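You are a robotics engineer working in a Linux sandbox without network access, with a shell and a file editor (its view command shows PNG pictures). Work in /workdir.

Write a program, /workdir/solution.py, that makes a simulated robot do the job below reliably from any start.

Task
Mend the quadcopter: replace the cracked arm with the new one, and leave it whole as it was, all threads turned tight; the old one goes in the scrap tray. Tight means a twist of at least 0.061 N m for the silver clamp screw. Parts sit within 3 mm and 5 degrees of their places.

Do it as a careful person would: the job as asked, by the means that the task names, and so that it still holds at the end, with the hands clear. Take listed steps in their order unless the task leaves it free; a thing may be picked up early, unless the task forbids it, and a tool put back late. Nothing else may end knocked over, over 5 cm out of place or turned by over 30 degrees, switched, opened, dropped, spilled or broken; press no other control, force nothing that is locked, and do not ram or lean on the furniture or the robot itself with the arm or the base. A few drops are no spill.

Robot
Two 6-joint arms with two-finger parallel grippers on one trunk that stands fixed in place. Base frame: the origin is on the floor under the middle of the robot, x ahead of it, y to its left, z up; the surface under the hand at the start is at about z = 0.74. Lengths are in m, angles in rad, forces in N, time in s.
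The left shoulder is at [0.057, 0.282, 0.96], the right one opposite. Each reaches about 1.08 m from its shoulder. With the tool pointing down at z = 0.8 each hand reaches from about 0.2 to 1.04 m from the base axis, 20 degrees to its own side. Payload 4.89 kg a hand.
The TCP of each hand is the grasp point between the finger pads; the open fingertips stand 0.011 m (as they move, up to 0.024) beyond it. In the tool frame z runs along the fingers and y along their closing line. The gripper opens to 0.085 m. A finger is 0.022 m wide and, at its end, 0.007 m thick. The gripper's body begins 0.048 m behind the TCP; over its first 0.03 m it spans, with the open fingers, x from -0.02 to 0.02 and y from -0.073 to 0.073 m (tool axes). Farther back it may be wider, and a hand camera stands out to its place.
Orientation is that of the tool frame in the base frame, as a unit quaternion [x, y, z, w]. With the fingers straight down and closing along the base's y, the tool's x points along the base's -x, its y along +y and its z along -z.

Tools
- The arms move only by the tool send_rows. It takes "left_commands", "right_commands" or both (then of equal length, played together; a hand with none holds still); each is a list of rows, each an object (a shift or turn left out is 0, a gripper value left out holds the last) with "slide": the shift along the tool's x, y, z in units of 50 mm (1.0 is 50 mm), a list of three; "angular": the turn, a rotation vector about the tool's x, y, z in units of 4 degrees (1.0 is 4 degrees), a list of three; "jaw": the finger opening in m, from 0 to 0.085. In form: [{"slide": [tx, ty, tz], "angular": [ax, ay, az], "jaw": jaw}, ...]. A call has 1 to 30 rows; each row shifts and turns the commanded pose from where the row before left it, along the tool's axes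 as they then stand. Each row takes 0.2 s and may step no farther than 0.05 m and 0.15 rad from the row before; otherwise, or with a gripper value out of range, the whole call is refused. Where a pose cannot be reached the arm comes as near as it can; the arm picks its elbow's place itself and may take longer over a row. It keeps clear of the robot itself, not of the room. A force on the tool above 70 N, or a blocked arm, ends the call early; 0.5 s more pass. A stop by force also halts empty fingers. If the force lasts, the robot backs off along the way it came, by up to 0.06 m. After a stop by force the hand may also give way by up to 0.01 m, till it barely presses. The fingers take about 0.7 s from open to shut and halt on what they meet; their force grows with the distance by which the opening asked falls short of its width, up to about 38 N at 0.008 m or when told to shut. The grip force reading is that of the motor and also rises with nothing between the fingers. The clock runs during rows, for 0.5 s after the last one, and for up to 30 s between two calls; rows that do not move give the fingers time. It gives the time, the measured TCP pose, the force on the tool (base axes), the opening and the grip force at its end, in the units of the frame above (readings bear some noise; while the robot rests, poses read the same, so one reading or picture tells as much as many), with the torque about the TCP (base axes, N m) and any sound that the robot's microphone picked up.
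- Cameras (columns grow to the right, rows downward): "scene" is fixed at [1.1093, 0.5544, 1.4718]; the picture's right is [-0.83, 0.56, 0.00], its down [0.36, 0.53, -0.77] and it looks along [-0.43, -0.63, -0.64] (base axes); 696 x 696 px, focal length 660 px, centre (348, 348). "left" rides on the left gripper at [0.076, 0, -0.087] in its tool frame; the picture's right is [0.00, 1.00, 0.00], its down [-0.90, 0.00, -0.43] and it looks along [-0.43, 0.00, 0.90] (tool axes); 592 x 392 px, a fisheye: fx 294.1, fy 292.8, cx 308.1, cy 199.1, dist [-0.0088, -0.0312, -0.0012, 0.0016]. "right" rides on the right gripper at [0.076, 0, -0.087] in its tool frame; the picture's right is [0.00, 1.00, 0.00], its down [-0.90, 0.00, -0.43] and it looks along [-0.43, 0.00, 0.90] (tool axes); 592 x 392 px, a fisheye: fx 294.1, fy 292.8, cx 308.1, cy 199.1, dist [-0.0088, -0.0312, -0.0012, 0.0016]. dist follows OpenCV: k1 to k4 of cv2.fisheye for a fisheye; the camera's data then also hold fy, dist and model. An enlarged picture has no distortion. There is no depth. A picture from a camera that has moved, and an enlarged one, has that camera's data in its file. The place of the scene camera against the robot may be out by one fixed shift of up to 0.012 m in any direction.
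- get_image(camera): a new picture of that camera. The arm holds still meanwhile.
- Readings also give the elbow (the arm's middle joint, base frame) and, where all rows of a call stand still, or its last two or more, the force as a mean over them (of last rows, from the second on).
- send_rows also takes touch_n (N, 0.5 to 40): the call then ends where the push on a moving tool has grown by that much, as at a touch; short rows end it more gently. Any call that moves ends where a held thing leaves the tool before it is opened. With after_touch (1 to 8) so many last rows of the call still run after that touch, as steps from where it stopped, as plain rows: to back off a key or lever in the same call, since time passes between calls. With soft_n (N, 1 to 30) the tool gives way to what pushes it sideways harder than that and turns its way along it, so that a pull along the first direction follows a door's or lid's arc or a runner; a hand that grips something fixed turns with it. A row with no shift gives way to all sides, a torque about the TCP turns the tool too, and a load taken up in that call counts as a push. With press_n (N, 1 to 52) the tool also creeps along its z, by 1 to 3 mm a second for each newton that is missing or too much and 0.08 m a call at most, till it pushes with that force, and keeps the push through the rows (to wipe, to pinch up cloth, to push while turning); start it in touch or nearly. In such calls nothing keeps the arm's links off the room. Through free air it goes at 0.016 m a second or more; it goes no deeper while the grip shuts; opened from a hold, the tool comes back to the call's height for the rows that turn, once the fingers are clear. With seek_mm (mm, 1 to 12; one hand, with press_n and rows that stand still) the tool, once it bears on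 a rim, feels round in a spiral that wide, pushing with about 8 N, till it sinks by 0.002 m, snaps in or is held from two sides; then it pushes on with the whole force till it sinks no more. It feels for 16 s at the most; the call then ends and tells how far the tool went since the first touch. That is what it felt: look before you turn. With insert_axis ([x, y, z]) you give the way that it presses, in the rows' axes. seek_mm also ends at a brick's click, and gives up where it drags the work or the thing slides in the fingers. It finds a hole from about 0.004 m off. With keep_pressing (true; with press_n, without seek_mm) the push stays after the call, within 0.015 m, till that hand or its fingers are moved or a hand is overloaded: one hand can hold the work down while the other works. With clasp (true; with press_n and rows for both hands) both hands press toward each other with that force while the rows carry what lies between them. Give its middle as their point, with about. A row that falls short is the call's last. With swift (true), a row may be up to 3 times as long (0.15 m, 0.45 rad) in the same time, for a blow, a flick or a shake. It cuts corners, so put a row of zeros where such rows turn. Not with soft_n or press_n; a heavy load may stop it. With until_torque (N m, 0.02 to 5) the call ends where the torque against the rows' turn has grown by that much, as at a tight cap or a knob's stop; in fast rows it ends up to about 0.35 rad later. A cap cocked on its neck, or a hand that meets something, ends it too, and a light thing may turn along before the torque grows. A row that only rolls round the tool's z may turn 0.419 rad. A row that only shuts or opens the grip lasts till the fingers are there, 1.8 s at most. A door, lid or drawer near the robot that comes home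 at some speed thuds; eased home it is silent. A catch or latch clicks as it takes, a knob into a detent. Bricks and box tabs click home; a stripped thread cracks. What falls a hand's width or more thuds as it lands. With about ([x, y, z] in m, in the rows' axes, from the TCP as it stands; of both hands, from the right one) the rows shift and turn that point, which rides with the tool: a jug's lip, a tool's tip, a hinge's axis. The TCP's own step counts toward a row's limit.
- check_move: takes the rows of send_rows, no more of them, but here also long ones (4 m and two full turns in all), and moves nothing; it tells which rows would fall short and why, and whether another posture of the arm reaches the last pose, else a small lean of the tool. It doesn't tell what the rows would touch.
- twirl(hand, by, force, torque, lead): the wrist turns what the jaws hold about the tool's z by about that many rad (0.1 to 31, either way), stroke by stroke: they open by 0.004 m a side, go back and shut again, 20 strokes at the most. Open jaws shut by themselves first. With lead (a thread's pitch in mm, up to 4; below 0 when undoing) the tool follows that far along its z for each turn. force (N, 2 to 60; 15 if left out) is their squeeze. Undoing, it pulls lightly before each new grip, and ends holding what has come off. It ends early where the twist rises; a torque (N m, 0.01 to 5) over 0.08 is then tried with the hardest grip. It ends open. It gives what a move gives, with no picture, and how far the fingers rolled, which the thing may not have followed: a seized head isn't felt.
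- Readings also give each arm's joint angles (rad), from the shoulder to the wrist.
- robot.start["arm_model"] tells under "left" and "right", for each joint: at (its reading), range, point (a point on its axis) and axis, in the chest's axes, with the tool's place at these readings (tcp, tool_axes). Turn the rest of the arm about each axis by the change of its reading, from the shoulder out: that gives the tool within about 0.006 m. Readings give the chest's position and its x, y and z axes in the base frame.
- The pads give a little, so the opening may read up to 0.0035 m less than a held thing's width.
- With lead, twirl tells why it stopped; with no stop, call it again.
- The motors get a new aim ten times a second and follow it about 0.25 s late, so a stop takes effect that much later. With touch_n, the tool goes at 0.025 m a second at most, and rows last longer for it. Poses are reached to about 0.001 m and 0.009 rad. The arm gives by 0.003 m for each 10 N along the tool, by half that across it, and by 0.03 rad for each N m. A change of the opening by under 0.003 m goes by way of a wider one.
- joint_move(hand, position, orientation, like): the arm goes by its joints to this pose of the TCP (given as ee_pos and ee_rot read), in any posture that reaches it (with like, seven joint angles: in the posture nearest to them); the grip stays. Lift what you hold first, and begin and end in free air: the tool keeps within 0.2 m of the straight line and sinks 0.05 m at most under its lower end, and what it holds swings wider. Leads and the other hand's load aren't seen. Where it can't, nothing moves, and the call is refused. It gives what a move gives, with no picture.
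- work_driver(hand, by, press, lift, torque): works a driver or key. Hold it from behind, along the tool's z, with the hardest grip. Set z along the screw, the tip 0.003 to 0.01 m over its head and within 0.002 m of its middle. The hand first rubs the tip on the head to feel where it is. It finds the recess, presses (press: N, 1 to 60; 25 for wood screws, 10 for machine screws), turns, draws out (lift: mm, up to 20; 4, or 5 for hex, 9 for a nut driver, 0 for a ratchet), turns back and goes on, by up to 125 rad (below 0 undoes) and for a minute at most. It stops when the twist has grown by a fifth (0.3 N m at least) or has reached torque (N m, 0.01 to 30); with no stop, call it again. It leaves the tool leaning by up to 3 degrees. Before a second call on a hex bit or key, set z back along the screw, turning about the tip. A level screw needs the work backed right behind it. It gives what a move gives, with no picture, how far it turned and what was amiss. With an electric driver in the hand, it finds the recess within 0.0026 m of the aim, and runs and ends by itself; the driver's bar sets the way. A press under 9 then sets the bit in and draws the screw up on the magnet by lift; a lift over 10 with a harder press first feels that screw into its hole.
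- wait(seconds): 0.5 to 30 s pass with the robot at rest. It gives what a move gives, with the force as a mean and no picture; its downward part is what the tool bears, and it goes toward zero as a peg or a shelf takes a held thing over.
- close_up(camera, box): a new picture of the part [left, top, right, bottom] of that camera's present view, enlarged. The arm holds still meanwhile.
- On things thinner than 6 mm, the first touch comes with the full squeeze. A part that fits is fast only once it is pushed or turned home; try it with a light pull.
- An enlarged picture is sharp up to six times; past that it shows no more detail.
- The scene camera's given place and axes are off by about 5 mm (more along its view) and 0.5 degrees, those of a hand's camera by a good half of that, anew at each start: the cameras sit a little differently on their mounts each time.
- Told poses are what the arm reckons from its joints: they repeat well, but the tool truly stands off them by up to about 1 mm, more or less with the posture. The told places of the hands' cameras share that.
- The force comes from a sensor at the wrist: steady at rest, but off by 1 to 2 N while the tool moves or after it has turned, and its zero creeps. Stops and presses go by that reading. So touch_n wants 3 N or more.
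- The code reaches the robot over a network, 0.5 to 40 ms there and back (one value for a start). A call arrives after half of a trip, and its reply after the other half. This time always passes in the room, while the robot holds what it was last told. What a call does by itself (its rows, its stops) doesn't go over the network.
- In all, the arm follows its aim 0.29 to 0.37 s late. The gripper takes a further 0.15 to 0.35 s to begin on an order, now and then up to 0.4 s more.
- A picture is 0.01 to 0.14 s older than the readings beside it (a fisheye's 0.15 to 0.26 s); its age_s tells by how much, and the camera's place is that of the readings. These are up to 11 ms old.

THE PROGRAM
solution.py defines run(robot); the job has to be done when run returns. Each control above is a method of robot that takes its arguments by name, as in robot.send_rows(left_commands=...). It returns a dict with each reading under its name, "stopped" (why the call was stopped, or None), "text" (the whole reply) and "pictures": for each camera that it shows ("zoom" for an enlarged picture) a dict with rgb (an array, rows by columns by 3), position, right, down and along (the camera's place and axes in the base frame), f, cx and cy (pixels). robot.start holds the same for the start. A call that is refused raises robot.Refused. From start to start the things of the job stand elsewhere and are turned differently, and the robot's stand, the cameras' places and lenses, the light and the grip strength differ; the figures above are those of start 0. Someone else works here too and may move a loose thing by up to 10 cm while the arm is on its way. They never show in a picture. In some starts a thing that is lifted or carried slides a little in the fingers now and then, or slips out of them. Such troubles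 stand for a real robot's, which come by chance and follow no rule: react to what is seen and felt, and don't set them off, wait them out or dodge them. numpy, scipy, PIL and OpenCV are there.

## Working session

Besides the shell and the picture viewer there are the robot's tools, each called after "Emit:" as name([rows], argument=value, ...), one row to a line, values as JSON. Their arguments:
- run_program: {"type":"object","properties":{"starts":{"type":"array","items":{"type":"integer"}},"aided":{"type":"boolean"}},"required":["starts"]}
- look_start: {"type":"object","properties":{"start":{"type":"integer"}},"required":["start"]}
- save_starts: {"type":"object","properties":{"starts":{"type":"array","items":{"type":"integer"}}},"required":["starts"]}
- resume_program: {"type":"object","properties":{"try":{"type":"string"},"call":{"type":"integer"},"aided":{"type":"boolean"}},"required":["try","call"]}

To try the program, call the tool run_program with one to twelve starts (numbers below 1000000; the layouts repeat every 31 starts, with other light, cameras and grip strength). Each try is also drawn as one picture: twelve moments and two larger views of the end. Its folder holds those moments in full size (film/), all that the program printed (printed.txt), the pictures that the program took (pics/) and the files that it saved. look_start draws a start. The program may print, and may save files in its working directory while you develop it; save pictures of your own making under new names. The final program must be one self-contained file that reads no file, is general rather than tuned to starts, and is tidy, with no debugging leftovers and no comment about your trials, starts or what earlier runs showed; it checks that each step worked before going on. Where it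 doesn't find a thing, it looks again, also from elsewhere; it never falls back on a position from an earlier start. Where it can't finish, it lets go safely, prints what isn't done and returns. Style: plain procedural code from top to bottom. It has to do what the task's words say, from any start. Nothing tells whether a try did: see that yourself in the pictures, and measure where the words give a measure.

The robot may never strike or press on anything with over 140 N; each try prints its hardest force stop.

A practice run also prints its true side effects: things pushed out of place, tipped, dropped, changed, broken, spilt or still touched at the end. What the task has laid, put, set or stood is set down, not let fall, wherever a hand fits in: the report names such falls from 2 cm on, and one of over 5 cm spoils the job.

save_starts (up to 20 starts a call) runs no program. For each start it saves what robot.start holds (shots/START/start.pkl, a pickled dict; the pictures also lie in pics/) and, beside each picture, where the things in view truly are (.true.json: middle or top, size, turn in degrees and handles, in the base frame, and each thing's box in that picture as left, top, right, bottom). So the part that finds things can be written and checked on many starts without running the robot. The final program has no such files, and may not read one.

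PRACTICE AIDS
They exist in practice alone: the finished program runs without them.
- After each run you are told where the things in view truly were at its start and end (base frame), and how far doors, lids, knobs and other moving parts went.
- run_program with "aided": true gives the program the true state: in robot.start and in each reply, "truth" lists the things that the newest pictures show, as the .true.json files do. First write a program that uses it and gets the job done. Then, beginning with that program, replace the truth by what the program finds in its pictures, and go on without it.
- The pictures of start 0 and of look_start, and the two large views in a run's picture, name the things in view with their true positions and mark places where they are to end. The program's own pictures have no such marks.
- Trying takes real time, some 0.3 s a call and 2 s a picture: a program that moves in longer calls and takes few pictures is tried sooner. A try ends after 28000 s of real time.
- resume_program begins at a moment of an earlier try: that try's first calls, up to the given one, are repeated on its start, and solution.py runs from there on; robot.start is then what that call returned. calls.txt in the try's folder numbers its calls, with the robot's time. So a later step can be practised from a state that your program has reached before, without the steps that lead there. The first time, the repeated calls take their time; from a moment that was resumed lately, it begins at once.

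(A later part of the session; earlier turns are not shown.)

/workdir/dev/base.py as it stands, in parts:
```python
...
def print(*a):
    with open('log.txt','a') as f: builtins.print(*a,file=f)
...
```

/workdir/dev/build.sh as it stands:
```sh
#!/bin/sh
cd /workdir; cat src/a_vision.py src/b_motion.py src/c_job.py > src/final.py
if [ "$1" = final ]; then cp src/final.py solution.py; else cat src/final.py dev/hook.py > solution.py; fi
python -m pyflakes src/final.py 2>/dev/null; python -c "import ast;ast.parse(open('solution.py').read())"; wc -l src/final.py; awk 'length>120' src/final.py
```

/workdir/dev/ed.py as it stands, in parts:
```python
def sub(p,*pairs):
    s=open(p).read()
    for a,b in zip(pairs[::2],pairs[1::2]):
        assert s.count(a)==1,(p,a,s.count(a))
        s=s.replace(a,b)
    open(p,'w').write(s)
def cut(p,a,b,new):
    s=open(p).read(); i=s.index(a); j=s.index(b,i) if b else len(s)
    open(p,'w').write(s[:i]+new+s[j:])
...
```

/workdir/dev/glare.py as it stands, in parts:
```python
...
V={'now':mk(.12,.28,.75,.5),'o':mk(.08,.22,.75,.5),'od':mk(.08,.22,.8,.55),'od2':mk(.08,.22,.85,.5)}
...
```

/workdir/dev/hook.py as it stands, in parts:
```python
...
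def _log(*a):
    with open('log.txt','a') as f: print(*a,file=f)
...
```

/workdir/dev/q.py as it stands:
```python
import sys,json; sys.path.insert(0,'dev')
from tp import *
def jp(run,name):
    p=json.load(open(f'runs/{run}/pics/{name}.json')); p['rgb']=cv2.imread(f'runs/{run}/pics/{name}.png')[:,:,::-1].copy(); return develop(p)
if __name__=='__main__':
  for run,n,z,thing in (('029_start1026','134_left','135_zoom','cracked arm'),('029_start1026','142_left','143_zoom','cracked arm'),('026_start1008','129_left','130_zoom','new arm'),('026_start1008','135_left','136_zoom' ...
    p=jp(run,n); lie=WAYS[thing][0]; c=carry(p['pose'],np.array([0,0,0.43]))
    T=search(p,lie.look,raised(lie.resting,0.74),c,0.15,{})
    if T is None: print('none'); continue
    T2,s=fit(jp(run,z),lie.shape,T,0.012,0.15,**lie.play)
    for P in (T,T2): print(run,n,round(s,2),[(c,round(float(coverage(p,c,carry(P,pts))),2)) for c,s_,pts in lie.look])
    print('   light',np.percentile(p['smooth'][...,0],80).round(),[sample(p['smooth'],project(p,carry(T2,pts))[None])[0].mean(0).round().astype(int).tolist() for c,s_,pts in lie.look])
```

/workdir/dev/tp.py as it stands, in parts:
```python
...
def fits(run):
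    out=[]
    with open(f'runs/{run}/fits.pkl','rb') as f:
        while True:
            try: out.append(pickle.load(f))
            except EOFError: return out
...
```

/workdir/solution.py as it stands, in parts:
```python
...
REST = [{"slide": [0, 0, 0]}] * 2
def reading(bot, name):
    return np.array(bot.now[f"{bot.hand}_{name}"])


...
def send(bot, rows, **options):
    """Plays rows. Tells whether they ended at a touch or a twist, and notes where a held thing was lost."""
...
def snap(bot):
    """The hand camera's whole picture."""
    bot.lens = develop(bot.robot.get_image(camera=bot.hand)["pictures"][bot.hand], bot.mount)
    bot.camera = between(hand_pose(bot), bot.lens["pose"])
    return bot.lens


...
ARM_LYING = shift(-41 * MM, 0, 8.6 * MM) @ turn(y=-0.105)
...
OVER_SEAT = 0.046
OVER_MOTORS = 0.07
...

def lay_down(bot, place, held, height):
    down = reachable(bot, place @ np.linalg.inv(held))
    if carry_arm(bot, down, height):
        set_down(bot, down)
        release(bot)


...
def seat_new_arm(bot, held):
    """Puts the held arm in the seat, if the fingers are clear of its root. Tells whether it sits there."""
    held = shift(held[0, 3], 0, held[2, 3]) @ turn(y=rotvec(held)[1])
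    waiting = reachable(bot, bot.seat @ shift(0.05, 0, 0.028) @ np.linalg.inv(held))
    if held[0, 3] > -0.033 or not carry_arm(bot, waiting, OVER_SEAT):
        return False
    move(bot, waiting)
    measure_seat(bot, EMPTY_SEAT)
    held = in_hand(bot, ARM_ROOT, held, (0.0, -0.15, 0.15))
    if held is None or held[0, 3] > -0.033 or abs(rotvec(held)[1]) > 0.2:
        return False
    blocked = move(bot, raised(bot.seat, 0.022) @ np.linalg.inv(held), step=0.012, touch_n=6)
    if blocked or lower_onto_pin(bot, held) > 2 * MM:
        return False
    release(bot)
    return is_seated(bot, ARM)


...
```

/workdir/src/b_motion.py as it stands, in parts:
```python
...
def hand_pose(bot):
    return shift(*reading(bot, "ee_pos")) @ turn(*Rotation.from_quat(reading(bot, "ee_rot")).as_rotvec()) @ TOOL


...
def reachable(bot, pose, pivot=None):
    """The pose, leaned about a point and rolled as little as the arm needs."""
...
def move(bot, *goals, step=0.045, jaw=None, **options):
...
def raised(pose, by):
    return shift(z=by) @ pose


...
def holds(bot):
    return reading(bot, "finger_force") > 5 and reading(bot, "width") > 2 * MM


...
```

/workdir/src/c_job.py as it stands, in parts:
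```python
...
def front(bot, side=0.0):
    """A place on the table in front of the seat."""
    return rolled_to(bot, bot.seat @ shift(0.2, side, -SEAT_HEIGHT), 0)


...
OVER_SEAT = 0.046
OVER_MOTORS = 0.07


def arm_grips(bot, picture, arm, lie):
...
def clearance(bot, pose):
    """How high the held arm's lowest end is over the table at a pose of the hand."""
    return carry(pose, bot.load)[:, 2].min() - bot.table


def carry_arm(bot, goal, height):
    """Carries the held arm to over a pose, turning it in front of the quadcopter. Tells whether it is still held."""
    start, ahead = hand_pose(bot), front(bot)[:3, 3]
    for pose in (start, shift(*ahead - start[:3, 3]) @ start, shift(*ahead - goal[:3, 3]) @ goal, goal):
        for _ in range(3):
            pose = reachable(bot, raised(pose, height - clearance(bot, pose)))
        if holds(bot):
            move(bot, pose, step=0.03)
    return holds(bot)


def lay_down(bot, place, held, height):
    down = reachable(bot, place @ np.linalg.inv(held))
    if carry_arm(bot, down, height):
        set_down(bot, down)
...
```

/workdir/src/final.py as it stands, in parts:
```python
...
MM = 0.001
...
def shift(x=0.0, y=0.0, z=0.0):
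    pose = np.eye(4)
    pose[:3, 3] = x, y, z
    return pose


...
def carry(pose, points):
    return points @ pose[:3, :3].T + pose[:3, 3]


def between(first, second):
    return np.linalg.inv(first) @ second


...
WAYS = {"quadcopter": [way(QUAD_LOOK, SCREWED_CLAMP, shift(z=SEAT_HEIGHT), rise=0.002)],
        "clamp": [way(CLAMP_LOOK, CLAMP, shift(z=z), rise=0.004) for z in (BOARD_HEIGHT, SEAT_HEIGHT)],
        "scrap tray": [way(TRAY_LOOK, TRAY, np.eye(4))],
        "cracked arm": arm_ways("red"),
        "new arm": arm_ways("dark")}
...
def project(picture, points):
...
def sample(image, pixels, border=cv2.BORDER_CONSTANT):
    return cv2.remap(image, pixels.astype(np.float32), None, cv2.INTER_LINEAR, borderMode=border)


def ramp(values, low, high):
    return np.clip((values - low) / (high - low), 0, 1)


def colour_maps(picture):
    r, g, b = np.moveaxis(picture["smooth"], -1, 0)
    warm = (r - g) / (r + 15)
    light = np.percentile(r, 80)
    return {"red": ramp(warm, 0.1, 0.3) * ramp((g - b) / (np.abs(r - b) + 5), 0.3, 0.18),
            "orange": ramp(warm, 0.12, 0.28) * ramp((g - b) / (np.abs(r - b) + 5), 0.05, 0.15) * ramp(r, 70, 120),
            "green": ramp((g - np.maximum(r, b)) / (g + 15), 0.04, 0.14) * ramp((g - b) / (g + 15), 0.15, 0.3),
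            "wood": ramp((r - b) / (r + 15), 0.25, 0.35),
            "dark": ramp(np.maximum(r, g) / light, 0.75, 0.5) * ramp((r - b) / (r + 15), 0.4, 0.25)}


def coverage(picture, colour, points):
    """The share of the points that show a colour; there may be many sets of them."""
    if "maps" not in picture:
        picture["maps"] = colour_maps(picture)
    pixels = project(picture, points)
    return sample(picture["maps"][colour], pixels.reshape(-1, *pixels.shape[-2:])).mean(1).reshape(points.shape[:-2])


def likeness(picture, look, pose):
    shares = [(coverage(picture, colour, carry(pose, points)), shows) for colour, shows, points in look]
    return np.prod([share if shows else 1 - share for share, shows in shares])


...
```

View /workdir/dev/t.png

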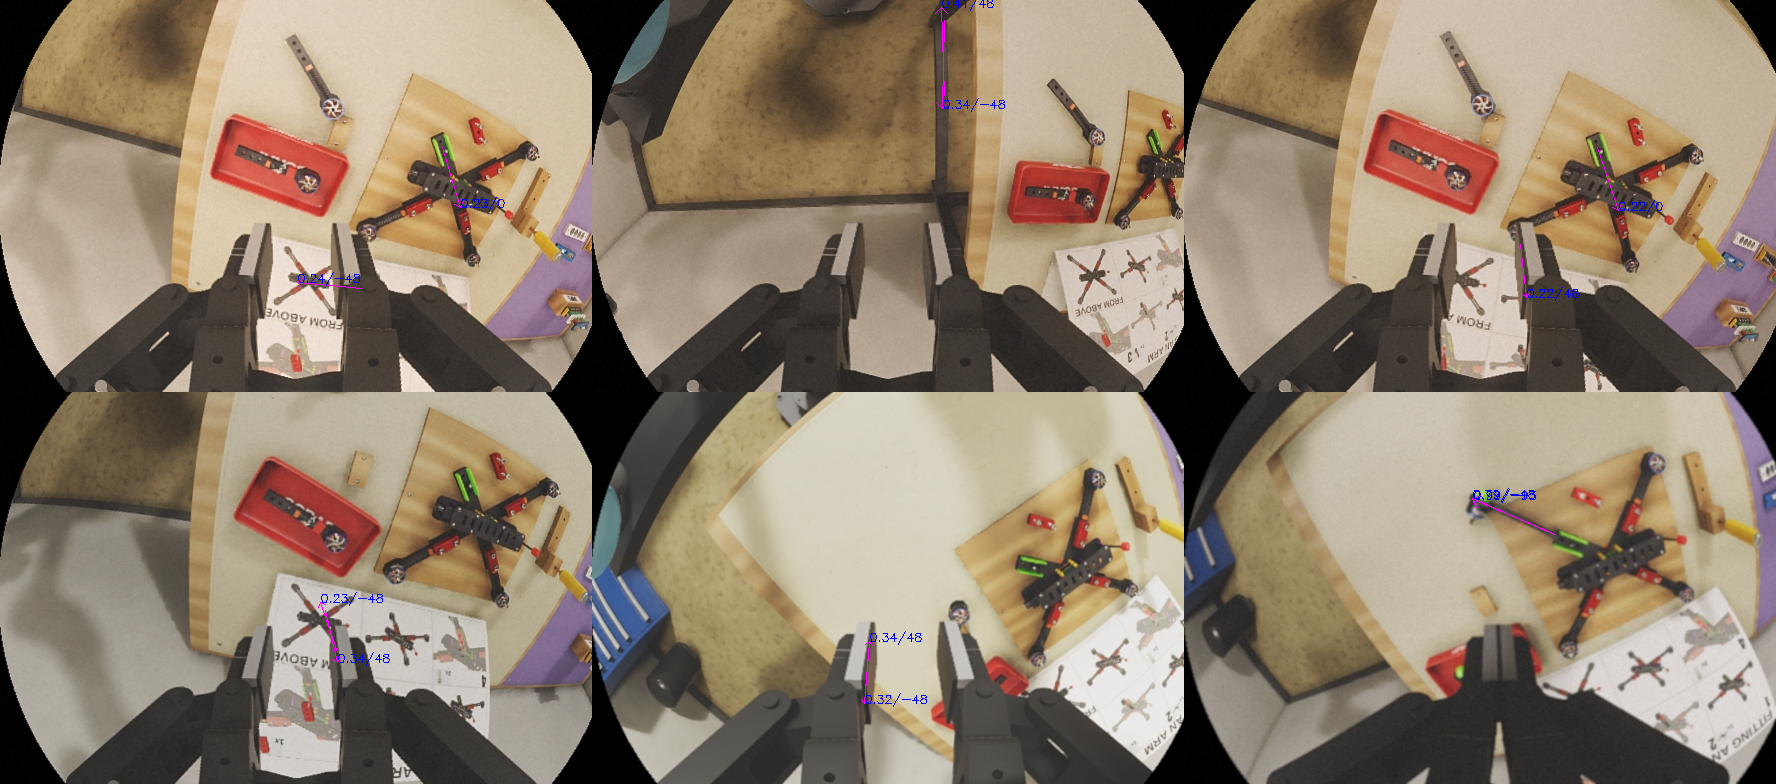

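```bash
cd /workdir; grep -n "fit_new_arm\|survey/snap\|search\|fit ARM" runs/023_start66/log.txt | sed -n '/^[0-9]*:10[0-9] /,$p' | cut -c1-150 | head -90
```

```text
150:102 locate/survey/snap PIC left TRUTH new[684 -41 761]/3/6 red[859 158 751]/-180/0 sil[872 159 759]/46/0 sil[846 158 759]/47/0 cra[776 -147 765]/4
151:   search new arm0 [644 -39 753] yaw 0 like 0.35
152:   search new arm48 [644 -35 753] yaw 0 like 0.39
153:   search new arm-48 [644 -39 753] yaw 0 like 0.47
154:   search new arm0 [640 -33 774] yaw 0 like 0.31
156:104 locate/survey/snap PIC left TRUTH new[684 -41 761]/3/6 red[859 158 751]/-180/0 sil[872 159 759]/46/0 sil[846 158 759]/47/0 cra[776 -147 765]/4
157:   search new arm0 [646 -43 753] yaw 4 like 0.15
158:   search new arm48 [645 -41 753] yaw 0 like 0.21
159:   search new arm-48 [645 -42 753] yaw 0 like 0.22
160:   search new arm0 [643 -39 774] yaw 0 like 0.17
161:105 fit_new_arm/locate/zoom PIC left TRUTH new[684 -41 761]/3/6 red[859 158 751]/-180/0 sil[872 159 759]/46/0 sil[846 158 759]/47/0 cra[776 -147 7
162:   fit ARM-48 share 0.58 moved [-0.4 0.2 7.5] [2.3 1.5 2.2] at [644.7 -41.4 760.9] ERR [1.9 1.6 12.0] [2.1 4.6 -0.8]
163:   fit ARM-48 share 0.37 moved [0.2 5.7 -1.0] [-0.4 1.0 2.5] at [699.3 -38.9 755.1] ERR [55.7 1.3 0.5] [3.3 -0.3 179.4]
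164:106 fit_new_arm/locate/zoom PIC left TRUTH new[684 -41 761]/3/6 red[859 158 751]/-180/0 sil[872 159 759]/46/0 sil[846 158 759]/47/0 cra[776 -147 7
165:   fit ARM48 share 0.33 moved [0.1 0.6 -4.8] [-0.2 -0.6 5.9] at [645.8 -40.6 748.6] ERR [1.7 2.4 -0.4] [-0.3 2.6 2.9]
166:   fit ARM48 share 0.56 moved [2.7 -10.5 8.2] [-1.3 -4.1 1.9] at [696.3 -39.2 764.2] ERR [53.6 1.2 9.9] [11.3 -2.0 178.5]
167:107 fit_new_arm/locate/zoom PIC left TRUTH new[684 -41 761]/3/6 red[859 158 751]/-180/0 sil[872 159 759]/46/0 sil[846 158 759]/47/0 cra[776 -147 7
168:   fit ARM share 0.95 moved [-0.5 1.1 -1.4] [0.2 -3.6 -1.2] at [645.1 -42.2 751.9] ERR [1.4 0.8 3.0] [0.3 -0.5 -0.3]
169:   fit ARM share 0.69 moved [1.0 0.1 1.8] [-0.2 1.2 -1.5] at [698.3 -39.7 757.8] ERR [55.0 0.6 3.4] [3.0 -0.3 179.4]
170:108 fit_new_arm/locate/likely_places PIC scene TRUTH new[684 -41 761]/3/6 red[859 158 751]/-180/0 sil[872 159 759]/46/0 sil[846 158 759]/47/0 cra[
171:   search new arm0 [631 -62 753] yaw 0 like 0.66
172:   search new arm48 [631 -66 753] yaw 4 like 0.67
173:   search new arm-48 [629 -68 753] yaw 4 like 0.54
174:   search new arm93 [928 74 753] yaw -172 like 0.50
175:   search new arm-93 [932 109 753] yaw -136 like 0.40
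176:   search new arm140 [929 71 753] yaw -176 like 0.52
177:   search new arm-140 [938 105 753] yaw -144 like 0.45
178:   search new arm180 [938 111 753] yaw -144 like 0.35
179:   search new arm0 [635 -50 774] yaw -4 like 0.67
181:110 locate/survey/snap PIC left TRUTH new[684 -41 761]/3/6 red[859 158 751]/-180/0 sil[872 159 759]/46/0 sil[846 158 759]/47/0 cra[776 -147 765]/4
182:   search new arm48 [646 -41 753] yaw 0 like 0.17
183:   search new arm-48 [644 -42 753] yaw 0 like 0.16
184:   search new arm0 [903 127 774] yaw -104 like 0.20
185:111 fit_new_arm/locate/zoom PIC left TRUTH new[684 -41 761]/3/6 red[859 158 751]/-180/0 sil[872 159 759]/46/0 sil[846 158 759]/47/0 cra[776 -147 7
186:   fit ARM48 share 0.33 moved [-1.0 -0.4 -1.3] [-0.8 -4.6 1.4] at [645.0 -41.9 752.0] ERR [1.2 1.2 3.1] [-1.1 -1.4 -1.6]
187:   fit ARM48 share 0.53 moved [3.6 -10.0 9.3] [-1.4 -2.5 2.4] at [695.8 -39.9 765.2] ERR [53.2 0.5 10.9] [8.8 -2.0 179.1]
188:112 fit_new_arm/locate/zoom PIC left TRUTH new[684 -41 761]/3/6 red[859 158 751]/-180/0 sil[872 159 759]/46/0 sil[846 158 759]/47/0 cra[776 -147 7
189:   fit ARM-48 share 0.57 moved [0.6 -0.4 6.4] [2.2 1.6 2.4] at [644.2 -42.3 759.8] ERR [1.2 0.8 10.9] [2.1 4.7 -0.6]
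190:   fit ARM-48 share 0.57 moved [3.7 6.0 20.9] [2.4 -0.8 2.5] at [693.1 -39.4 776.8] ERR [51.8 1.1 22.8] [6.3 3.9 179.4]
192:114 locate/survey/snap PIC left TRUTH new[684 -41 761]/3/6 red[859 158 751]/-180/0 sil[872 159 759]/46/0 sil[846 158 759]/47/0 cra[776 -147 765]/4
193:   search new arm0 [641 -38 753] yaw 0 like 0.42
194:   search new arm48 [641 -36 753] yaw 0 like 0.71
195:   search new arm-48 [699 -38 753] yaw 176 like 0.45
196:   search new arm0 [633 -22 774] yaw -8 like 0.43
198:116 locate/survey/snap PIC left TRUTH new[684 -41 761]/3/6 red[859 158 751]/-180/0 sil[872 159 759]/46/0 sil[846 158 759]/47/0 cra[776 -147 765]/4
199:   search new arm48 [644 -40 753] yaw 0 like 0.16
200:   search new arm-48 [644 -40 753] yaw 0 like 0.19
201:117 fit_new_arm/locate/zoom PIC left TRUTH new[684 -41 761]/3/6 red[859 158 751]/-180/0 sil[872 159 759]/46/0 sil[846 158 759]/47/0 cra[776 -147 7
202:   fit ARM-48 share 0.56 moved [0.7 -1.1 7.4] [1.9 1.9 2.2] at [644.5 -41.1 760.9] ERR [1.7 2.0 12.0] [1.8 5.0 -0.9]
203:   fit ARM-48 share 0.40 moved [-0.7 7.0 -0.1] [-0.2 0.8 2.4] at [698.8 -38.6 756.1] ERR [55.3 1.7 1.5] [3.6 0.0 179.4]
205:119 locate/survey/snap PIC left TRUTH new[684 -41 761]/3/6 red[859 158 751]/-180/0 sil[872 159 759]/46/0 sil[846 158 759]/47/0 cra[776 -147 765]/4
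206:   search new arm48 [735 -75 753] yaw -24 like 0.15
208:121 locate/survey/snap PIC left TRUTH new[684 -41 761]/3/6 red[859 158 751]/-180/0 sil[872 159 759]/46/0 sil[846 158 759]/47/0 cra[776 -147 765]/4
209:   search new arm0 [874 87 774] yaw -4 like 0.17
210:122 fit_new_arm/locate/zoom PIC left TRUTH new[684 -41 761]/3/6 red[859 158 751]/-180/0 sil[872 159 759]/46/0 sil[846 158 759]/47/0 cra[776 -147 7
211:   fit ARM share 0.29 moved [5.5 2.8 -3.0] [0.3 0.6 6.0] at [879.3 89.1 770.8] ERR [242.8 119.7 -3.4] [1.1 13.5 -1.0]
212:   fit ARM share 0.24 moved [4.0 -7.9 0.2] [-0.4 0.7 8.6] at [924.1 91.1 768.7] ERR [287.1 119.4 -10.2] [-18.7 2.1 -177.5]
213:123 fit_new_arm/locate/likely_places PIC scene TRUTH new[684 -41 761]/3/6 red[859 158 751]/-180/0 sil[872 159 759]/46/0 sil[846 158 759]/47/0 cra[
214:   search new arm0 [631 -62 753] yaw 0 like 0.67
215:   search new arm48 [631 -62 753] yaw 0 like 0.68
216:   search new arm-48 [629 -68 753] yaw 4 like 0.54
217:   search new arm93 [928 74 753] yaw -172 like 0.52
218:   search new arm-93 [936 111 753] yaw -136 like 0.33
219:   search new arm140 [929 71 753] yaw -176 like 0.53
220:   search new arm-140 [938 105 753] yaw -144 like 0.40
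221:   search new arm180 [941 100 753] yaw -152 like 0.29
222:   search new arm0 [635 -50 774] yaw -4 like 0.67
224:125 locate/survey/snap PIC left TRUTH new[684 -41 761]/3/6 red[859 158 751]/-180/0 sil[872 159 759]/46/0 sil[846 158 759]/47/0 cra[776 -147 765]/4
225:   search new arm48 [646 -42 753] yaw 0 like 0.20
226:   search new arm0 [917 110 774] yaw -120 like 0.17
227:126 fit_new_arm/locate/zoom PIC left TRUTH new[684 -41 761]/3/6 red[859 158 751]/-180/0 sil[872 159 759]/46/0 sil[846 158 759]/47/0 cra[776 -147 7
228:   fit ARM48 share 0.43 moved [-0.4 0.3 -5.1] [0.5 1.1 2.4] at [646.1 -41.3 748.3] ERR [2.0 1.7 -0.7] [0.3 4.2 -0.6]
229:   fit ARM48 share 0.55 moved [3.7 -10.9 9.5] [-1.4 -3.2 2.3] at [695.9 -39.1 765.4] ERR [53.4 1.2 11.1] [9.8 -2.0 179.0]
231:128 locate/survey/snap PIC left TRUTH new[684 -41 761]/3/6 red[859 158 751]/-180/0 sil[872 159 759]/46/0 sil[846 158 759]/47/0 cra[776 -147 765]/4
232:   search new arm0 [645 -44 753] yaw 4 like 0.38
233:   search new arm48 [647 -44 753] yaw 4 like 0.34
234:   search new arm-48 [643 -44 753] yaw 0 like 0.44
235:   search new arm0 [633 -52 774] yaw 8 like 0.38
237:130 locate/survey/snap PIC left TRUTH new[684 -41 761]/3/6 red[859 158 751]/-180/0 sil[872 159 759]/46/0 sil[846 158 759]/47/0 cra[776 -147 765]/4
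238:   search new arm48 [646 -40 753] yaw 0 like 0.16
239:   search new arm-48 [646 -40 753] yaw 0 like 0.19
240:131 fit_new_arm/locate/zoom PIC left TRUTH new[684 -41 761]/3/6 red[859 158 751]/-180/0 sil[872 159 759]/46/0 sil[846 158 759]/47/0 cra[776 -147 7
241:   fit ARM-48 share 0.41 moved [-0.6 -2.0 -2.8] [1.9 -1.6 2.5] at [645.6 -42.5 750.6] ERR [1.7 0.5 1.7] [1.7 1.5 -0.5]
242:   fit ARM-48 share 0.30 moved [0.9 5.3 0.7] [-0.5 2.2 4.0] at [699.2 -37.3 756.8] ERR [55.8 2.9 2.2] [-1.4 0.5 -179.0]
243:132 fit_new_arm/locate/zoom PIC left TRUTH new[684 -41 761]/3/6 red[859 158 751]/-180/0 sil[872 159 759]/46/0 sil[846 158 759]/47/0 cra[776 -147 7
244:   fit ARM48 share 0.47 moved [-0.5 -1.3 -4.1] [0.4 -1.1 2.5] at [645.9 -41.3 749.3] ERR [1.9 1.7 0.3] [0.2 2.0 -0.5]
245:   fit ARM48 share 0.55 moved [3.3 -9.4 8.7] [-1.3 -3.9 2.0] at [696.3 -39.1 764.6] ERR [53.7 1.2 10.3] [11.0 -1.9 178.6]
247:134 locate/survey/snap PIC left TRUTH new[684 -41 761]/3/6 red[859 158 751]/-180/0 sil[872 159 759]/46/0 sil[846 158 759]/47/0 cra[776 -147 765]/4
249:136 locate/survey/snap PIC left TRUTH new[684 -41 761]/3/6 red[859 158 751]/-180/0 sil[872 159 759]/46/0 sil[846 158 759]/47/0 cra[776 -147 765]/4
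250:137 fit_new_arm/locate/likely_places PIC scene TRUTH new[684 -41 761]/3/6 red[859 158 751]/-180/0 sil[872 159 759]/46/0 sil[846 158 759]/47/0 cra[
```

```bash
cd /workdir; cat > dev/glare4.py <<'E'
import sys; sys.path.insert(0,'dev')
from glare import *
run='023_start66'; T=max([f for f in fits(run) if f['name']=='ARM' and f['id']==107],key=lambda f:f['share'])['pose']; lie=WAYS['new arm'][0]
ims=[]
for i in (102,104,110,116,121,130,136):
    p=pic(run,i); p['maps']=V['od'](p)
    best=max((T@shift(x*MM,y*MM) for x in range(-4,5) for y in range(-4,5)),key=lambda P:likeness(p,lie.look,P))
    print(i,round(likeness(p,lie.look,best),2),[(c,round(float(coverage(p,c,carry(best,pts))),2)) for c,s_,pts in lie.look])
    print('   light',np.percentile(p['smooth'][...,0],80).round(),[sample(p['smooth'],project(p,carry(best,pts))[None])[0].mean(0).round().astype(int).tolist() for c,s_,pts in lie.look])
    x,y=project(p,carry(T,np.array([.04,0,0]))).astype(int); ims.append(cv2.resize(p['rgb'][max(0,y-60):y+60,x-60:x+60,::-1],(240,240)))
cv2.imwrite('dev/t.png',np.hstack(ims))
E
python dev/glare4.py
```

```text
102 0.62 [('orange', 1.0), ('dark', 0.76), ('dark', 1.0), ('dark', 0.87), ('dark', 0.94), ('dark', 0.0)]
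   light 210.0 [[218, 163, 122], [102, 86, 74], [91, 76, 68], [117, 96, 83], [94, 78, 68], [196, 176, 147]]
104 0.44 [('orange', 1.0), ('dark', 0.74), ('dark', 1.0), ('dark', 0.62), ('dark', 0.95), ('dark', 0.0)]
   light 218.0 [[211, 157, 121], [116, 99, 90], [105, 89, 78], [137, 113, 97], [119, 100, 87], [210, 187, 149]]
110 0.44 [('orange', 0.93), ('dark', 0.76), ('dark', 1.0), ('dark', 0.65), ('dark', 0.97), ('dark', 0.0)]
   light 216.0 [[233, 181, 143], [113, 95, 84], [107, 91, 81], [137, 115, 100], [117, 97, 84], [208, 183, 147]]
116 0.41 [('orange', 0.91), ('dark', 0.71), ('dark', 1.0), ('dark', 0.64), ('dark', 0.98), ('dark', 0.0)]
   light 221.0 [[232, 181, 144], [119, 102, 90], [109, 92, 82], [139, 116, 101], [120, 100, 88], [213, 189, 152]]
121 0.2 [('orange', 0.9), ('dark', 0.58), ('dark', 0.98), ('dark', 0.45), ('dark', 0.85), ('dark', 0.0)]
   light 215.0 [[158, 122, 100], [137, 122, 116], [113, 96, 86], [151, 128, 111], [126, 106, 93], [211, 189, 153]]
130 0.42 [('orange', 0.94), ('dark', 0.72), ('dark', 1.0), ('dark', 0.64), ('dark', 0.99), ('dark', 0.0)]
   light 213.0 [[213, 165, 129], [115, 99, 89], [102, 87, 77], [133, 111, 95], [111, 93, 80], [205, 181, 145]]
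136 0.18 [('orange', 0.91), ('dark', 0.62), ('dark', 0.99), ('dark', 0.37), ('dark', 0.88), ('dark', 0.0)]
   light 199.0 [[170, 131, 109], [123, 109, 107], [101, 86, 75], [143, 122, 106], [114, 96, 84], [193, 171, 138]]
```

View /workdir/dev/t.png

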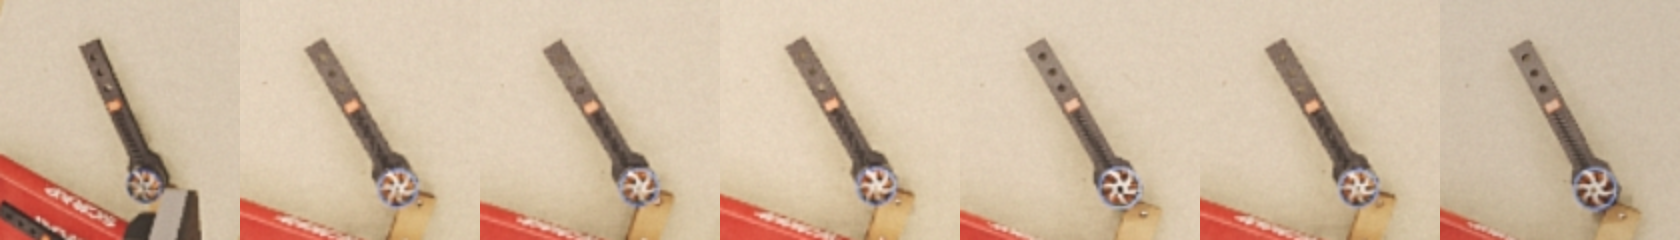

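```bash
cd /workdir; cat dev/ed.py; python - <<'E'
import sys; sys.path.insert(0,'dev')
from ed import *
sub(A,'ramp(warm, 0.12, 0.28)','ramp(warm, 0.08, 0.22)')
sub(A,'/ light, 0.75, 0.5)','/ light, 0.8, 0.55)')
sub(C,'''OVER_MOTORS = 0.07
''','''OVER_MOTORS = 0.07
SWING_ROOM = 0.045
''')
sub(C,'''def carry_arm(bot, goal, height):
    """Carries the held arm to over a pose, turning it in front of the quadcopter. Tells whether it is still held."""
    start, ahead = hand_pose(bot), front(bot)[:3, 3]
    for pose in (start, shift(*ahead - start[:3, 3]) @ start, shift(*ahead - goal[:3, 3]) @ goal, goal):
        for _ in range(3):
            pose = reachable(bot, raised(pose, height - clearance(bot, pose)))
        if holds(bot):
            move(bot, pose, step=0.03)
    return holds(bot)
''','''def carry_arm(bot, goal, height):
    """Carries the held arm to over a pose, turning it in front of the quadcopter. Tells whether it is still held.

    To and from the tray it goes high enough to pass even if its heavy end swings down in the fingers.
    """
    for end, order in ((hand_pose(bot), 1), (goal, -1)):
        level = height + SWING_ROOM * (np.linalg.norm(between(bot.tray, end)[:2, 3]) < 0.06)
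        for pose in (end, shift(*front(bot)[:3, 3] - end[:3, 3]) @ end)[::order]:
            for _ in range(3):
                pose = reachable(bot, raised(pose, level - clearance(bot, pose)))
            if holds(bot):
                move(bot, pose, step=0.03)
    return holds(bot)
''')
E
grep -n "tray" src/c_job.py src/b_motion.py
```

```text
def sub(p,*pairs):
    s=open(p).read()
    for a,b in zip(pairs[::2],pairs[1::2]):
        assert s.count(a)==1,(p,a,s.count(a))
        s=s.replace(a,b)
    open(p,'w').write(s)
def cut(p,a,b,new):
    s=open(p).read(); i=s.index(a); j=s.index(b,i) if b else len(s)
    open(p,'w').write(s[:i]+new+s[j:])
A,B,C='src/a_vision.py','src/b_motion.py','src/c_job.py'
src/c_job.py:473:    To and from the tray it goes high enough to pass even if its heavy end swings down in the fingers.
src/c_job.py:476:        level = height + SWING_ROOM * (np.linalg.norm(between(bot.tray, end)[:2, 3]) < 0.06)
src/c_job.py:504:def find_tray(bot, near):
src/c_job.py:505:    tray, _ = locate(bot, "scrap tray", near)
src/c_job.py:506:    return min(tray, tray @ turn(z=np.pi), key=lambda pose: abs(wrist_roll(bot, pose)))
src/c_job.py:509:def tray_is_at(bot, tray):
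src/c_job.py:510:    """Whether the tray shows just inside where its rim should be, where the hand does not hide that."""
src/c_job.py:511:    ahead = carry(between(hand_pose(bot), tray), TRAY[:, :3])[:, 0]
src/c_job.py:513:    inside = np.array([carry(tray, rim[..., :3] - inset * MM * rim[..., 3:6]) for inset in range(0, 21, 4)])
src/c_job.py:517:def lay_in_tray(bot, tray, held):
src/c_job.py:518:    """Lays the held arm in the tray, or out of the way if the tray is not seen and felt to be under it."""
src/c_job.py:519:    down = reachable(bot, raised(tray, 4 * MM) @ ARM_LYING @ np.linalg.inv(held))
src/c_job.py:520:    if carry_arm(bot, down, OVER_MOTORS) and tray_is_at(bot, tray):
src/c_job.py:525:        lay_down(bot, front(bot, -0.11 * np.sign(between(bot.seat, tray)[1, 3])) @ ARM_LYING, held, OVER_MOTORS)
src/c_job.py:528:def lies_in(tray, arm):
src/c_job.py:529:    return np.all(np.abs(carry(between(tray, arm), ARM_ENDS[:2])[:, :2]) < [0.094, 0.046])
src/c_job.py:533:    tray = find_tray(bot, None)
src/c_job.py:537:            lay_in_tray(bot, tray, held)
src/c_job.py:538:        tray = find_tray(bot, tray)
src/c_job.py:539:        seen = sightings(bot, bot.lens, WAYS["cracked arm"], tray[:3, 3], 0.15)
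src/c_job.py:540:        arm, lie = seen[0] if seen and lies_in(tray, seen[0][0]) else locate(bot, "cracked arm", bot.near)
src/c_job.py:541:        if lies_in(tray, arm):
src/c_job.py:542:            bot.filled_tray = tray
src/c_job.py:545:    raise RuntimeError("the cracked arm does not lie in the tray")
src/c_job.py:602:                          seat=None, spot=None, free_side=None, load=None, near=None, filled_tray=None)
src/c_job.py:606:             ("lay the cracked arm in the tray", scrap_cracked_arm),
src/c_job.py:617:        print("The new arm is fitted, both screws are tight and the cracked arm lies in the tray.")
src/b_motion.py:187:    """Where the quadcopter and the filled tray show the colours that loose parts are known by."""
src/b_motion.py:191:    if bot.filled_tray is not None:
src/b_motion.py:192:        known = np.vstack([known, carry(bot.filled_tray, spots(range(-72, 73, 24), [0, 26], 15))])
```

```bash
cd /workdir; python - <<'E'
import sys; sys.path.insert(0,'dev')
from ed import *
sub(C,'''SWING_ROOM = 0.045
''','''OVER_TRAY = 0.115  # leaves room for the arm's heavy end to swing down in the fingers
''')
cut(C,'def carry_arm(','def lay_down(','''def carry_arm(bot, goal, height, onward_height):
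    """Carries the held arm to over a pose, turning it in front of the quadcopter. Tells whether it is still held."""
    start, ahead = hand_pose(bot), front(bot)[:3, 3]
    for pose, level in ((start, height), (shift(*ahead - start[:3, 3]) @ start, height),
                        (shift(*ahead - goal[:3, 3]) @ goal, onward_height), (goal, onward_height)):
        for _ in range(3):
            pose = reachable(bot, raised(pose, level - clearance(bot, pose)))
        if holds(bot):
            move(bot, pose, step=0.03)
    return holds(bot)


''')
sub(C,'if carry_arm(bot, down, height):','if carry_arm(bot, down, height, height):',
 'carry_arm(bot, down, OVER_MOTORS) and','carry_arm(bot, down, OVER_MOTORS, OVER_TRAY) and',
 '@ ARM_LYING, held, OVER_MOTORS)','@ ARM_LYING, held, OVER_TRAY)',
 '''not carry_arm(bot, waiting, OVER_SEAT):
        return False
    move(bot, waiting)
''','''not carry_arm(bot, waiting, OVER_SEAT, OVER_SEAT):
        return False
    move(bot, waiting, touch_n=6)
''')
E
cat > dev/exp4.py <<'E'

# forced pivots / drops, development only
_D={'rng':None,'plan':None}
_move0=move
def _move(bot,*goals,**k):
    w=[];fr=_sys._getframe(1)
    while fr: w.append(fr.f_code.co_name); fr=fr.f_back
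    if _D['rng'] is None:
        _D['rng']=r=np.random.default_rng(int(abs(bot.robot.start['left_ee_pos'][0])*1e5)+SEED)
        _D['drop']=r.random()<0.4
        _D['plan']={'scrap_cracked_arm':3 if _D['drop'] else r.choice([1,2,3]),'fit_new_arm':r.choice([1,2,3,99])}
    for step in _D['plan']:
        if step in w and w[0]=='carry_arm' and holds(bot):
            _D['plan'][step]-=1
            if _D['plan'][step]==-1:
                if step=='scrap_cracked_arm' and _D['drop']:
                    a=hand_pose(bot); f=_D['rng'].uniform(0.3,0.85)
                    _move0(bot,shift(*(goals[0][:3,3]-a[:3,3])*f)@a,**k); _log('   FORCED DROP',step,round(f,2))
                    send(bot,[{'jaw':0.026}]+2*REST); send(bot,[{'jaw':0.0}]); bot.near=hand_pose(bot)
                    continue
                wd=float(reading(bot,'width'))
                for d in (-0.0008,-0.0005,-0.0003,-0.0001,0.0001):
                    send(bot,[{'jaw':wd+d}]+REST); send(bot,[{'jaw':0.0}]); p=snap(bot)
                    t=[t['tilt'] for t in p['truth'] if t['name'].startswith('cra' if step[0]=='s' else 'new') and 'tilt' in t]
                    _log('   FORCED PIVOT',step,d,t)
                    if not holds(bot) or not t or t[0]>25: break
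                bot.near=hand_pose(bot)
    return _move0(bot,*goals,**k)
move=_move
E
dev/build.sh; (echo "SEED=1"; cat dev/exp4.py) >> solution.py
```

```text
1200 src/final.py
```

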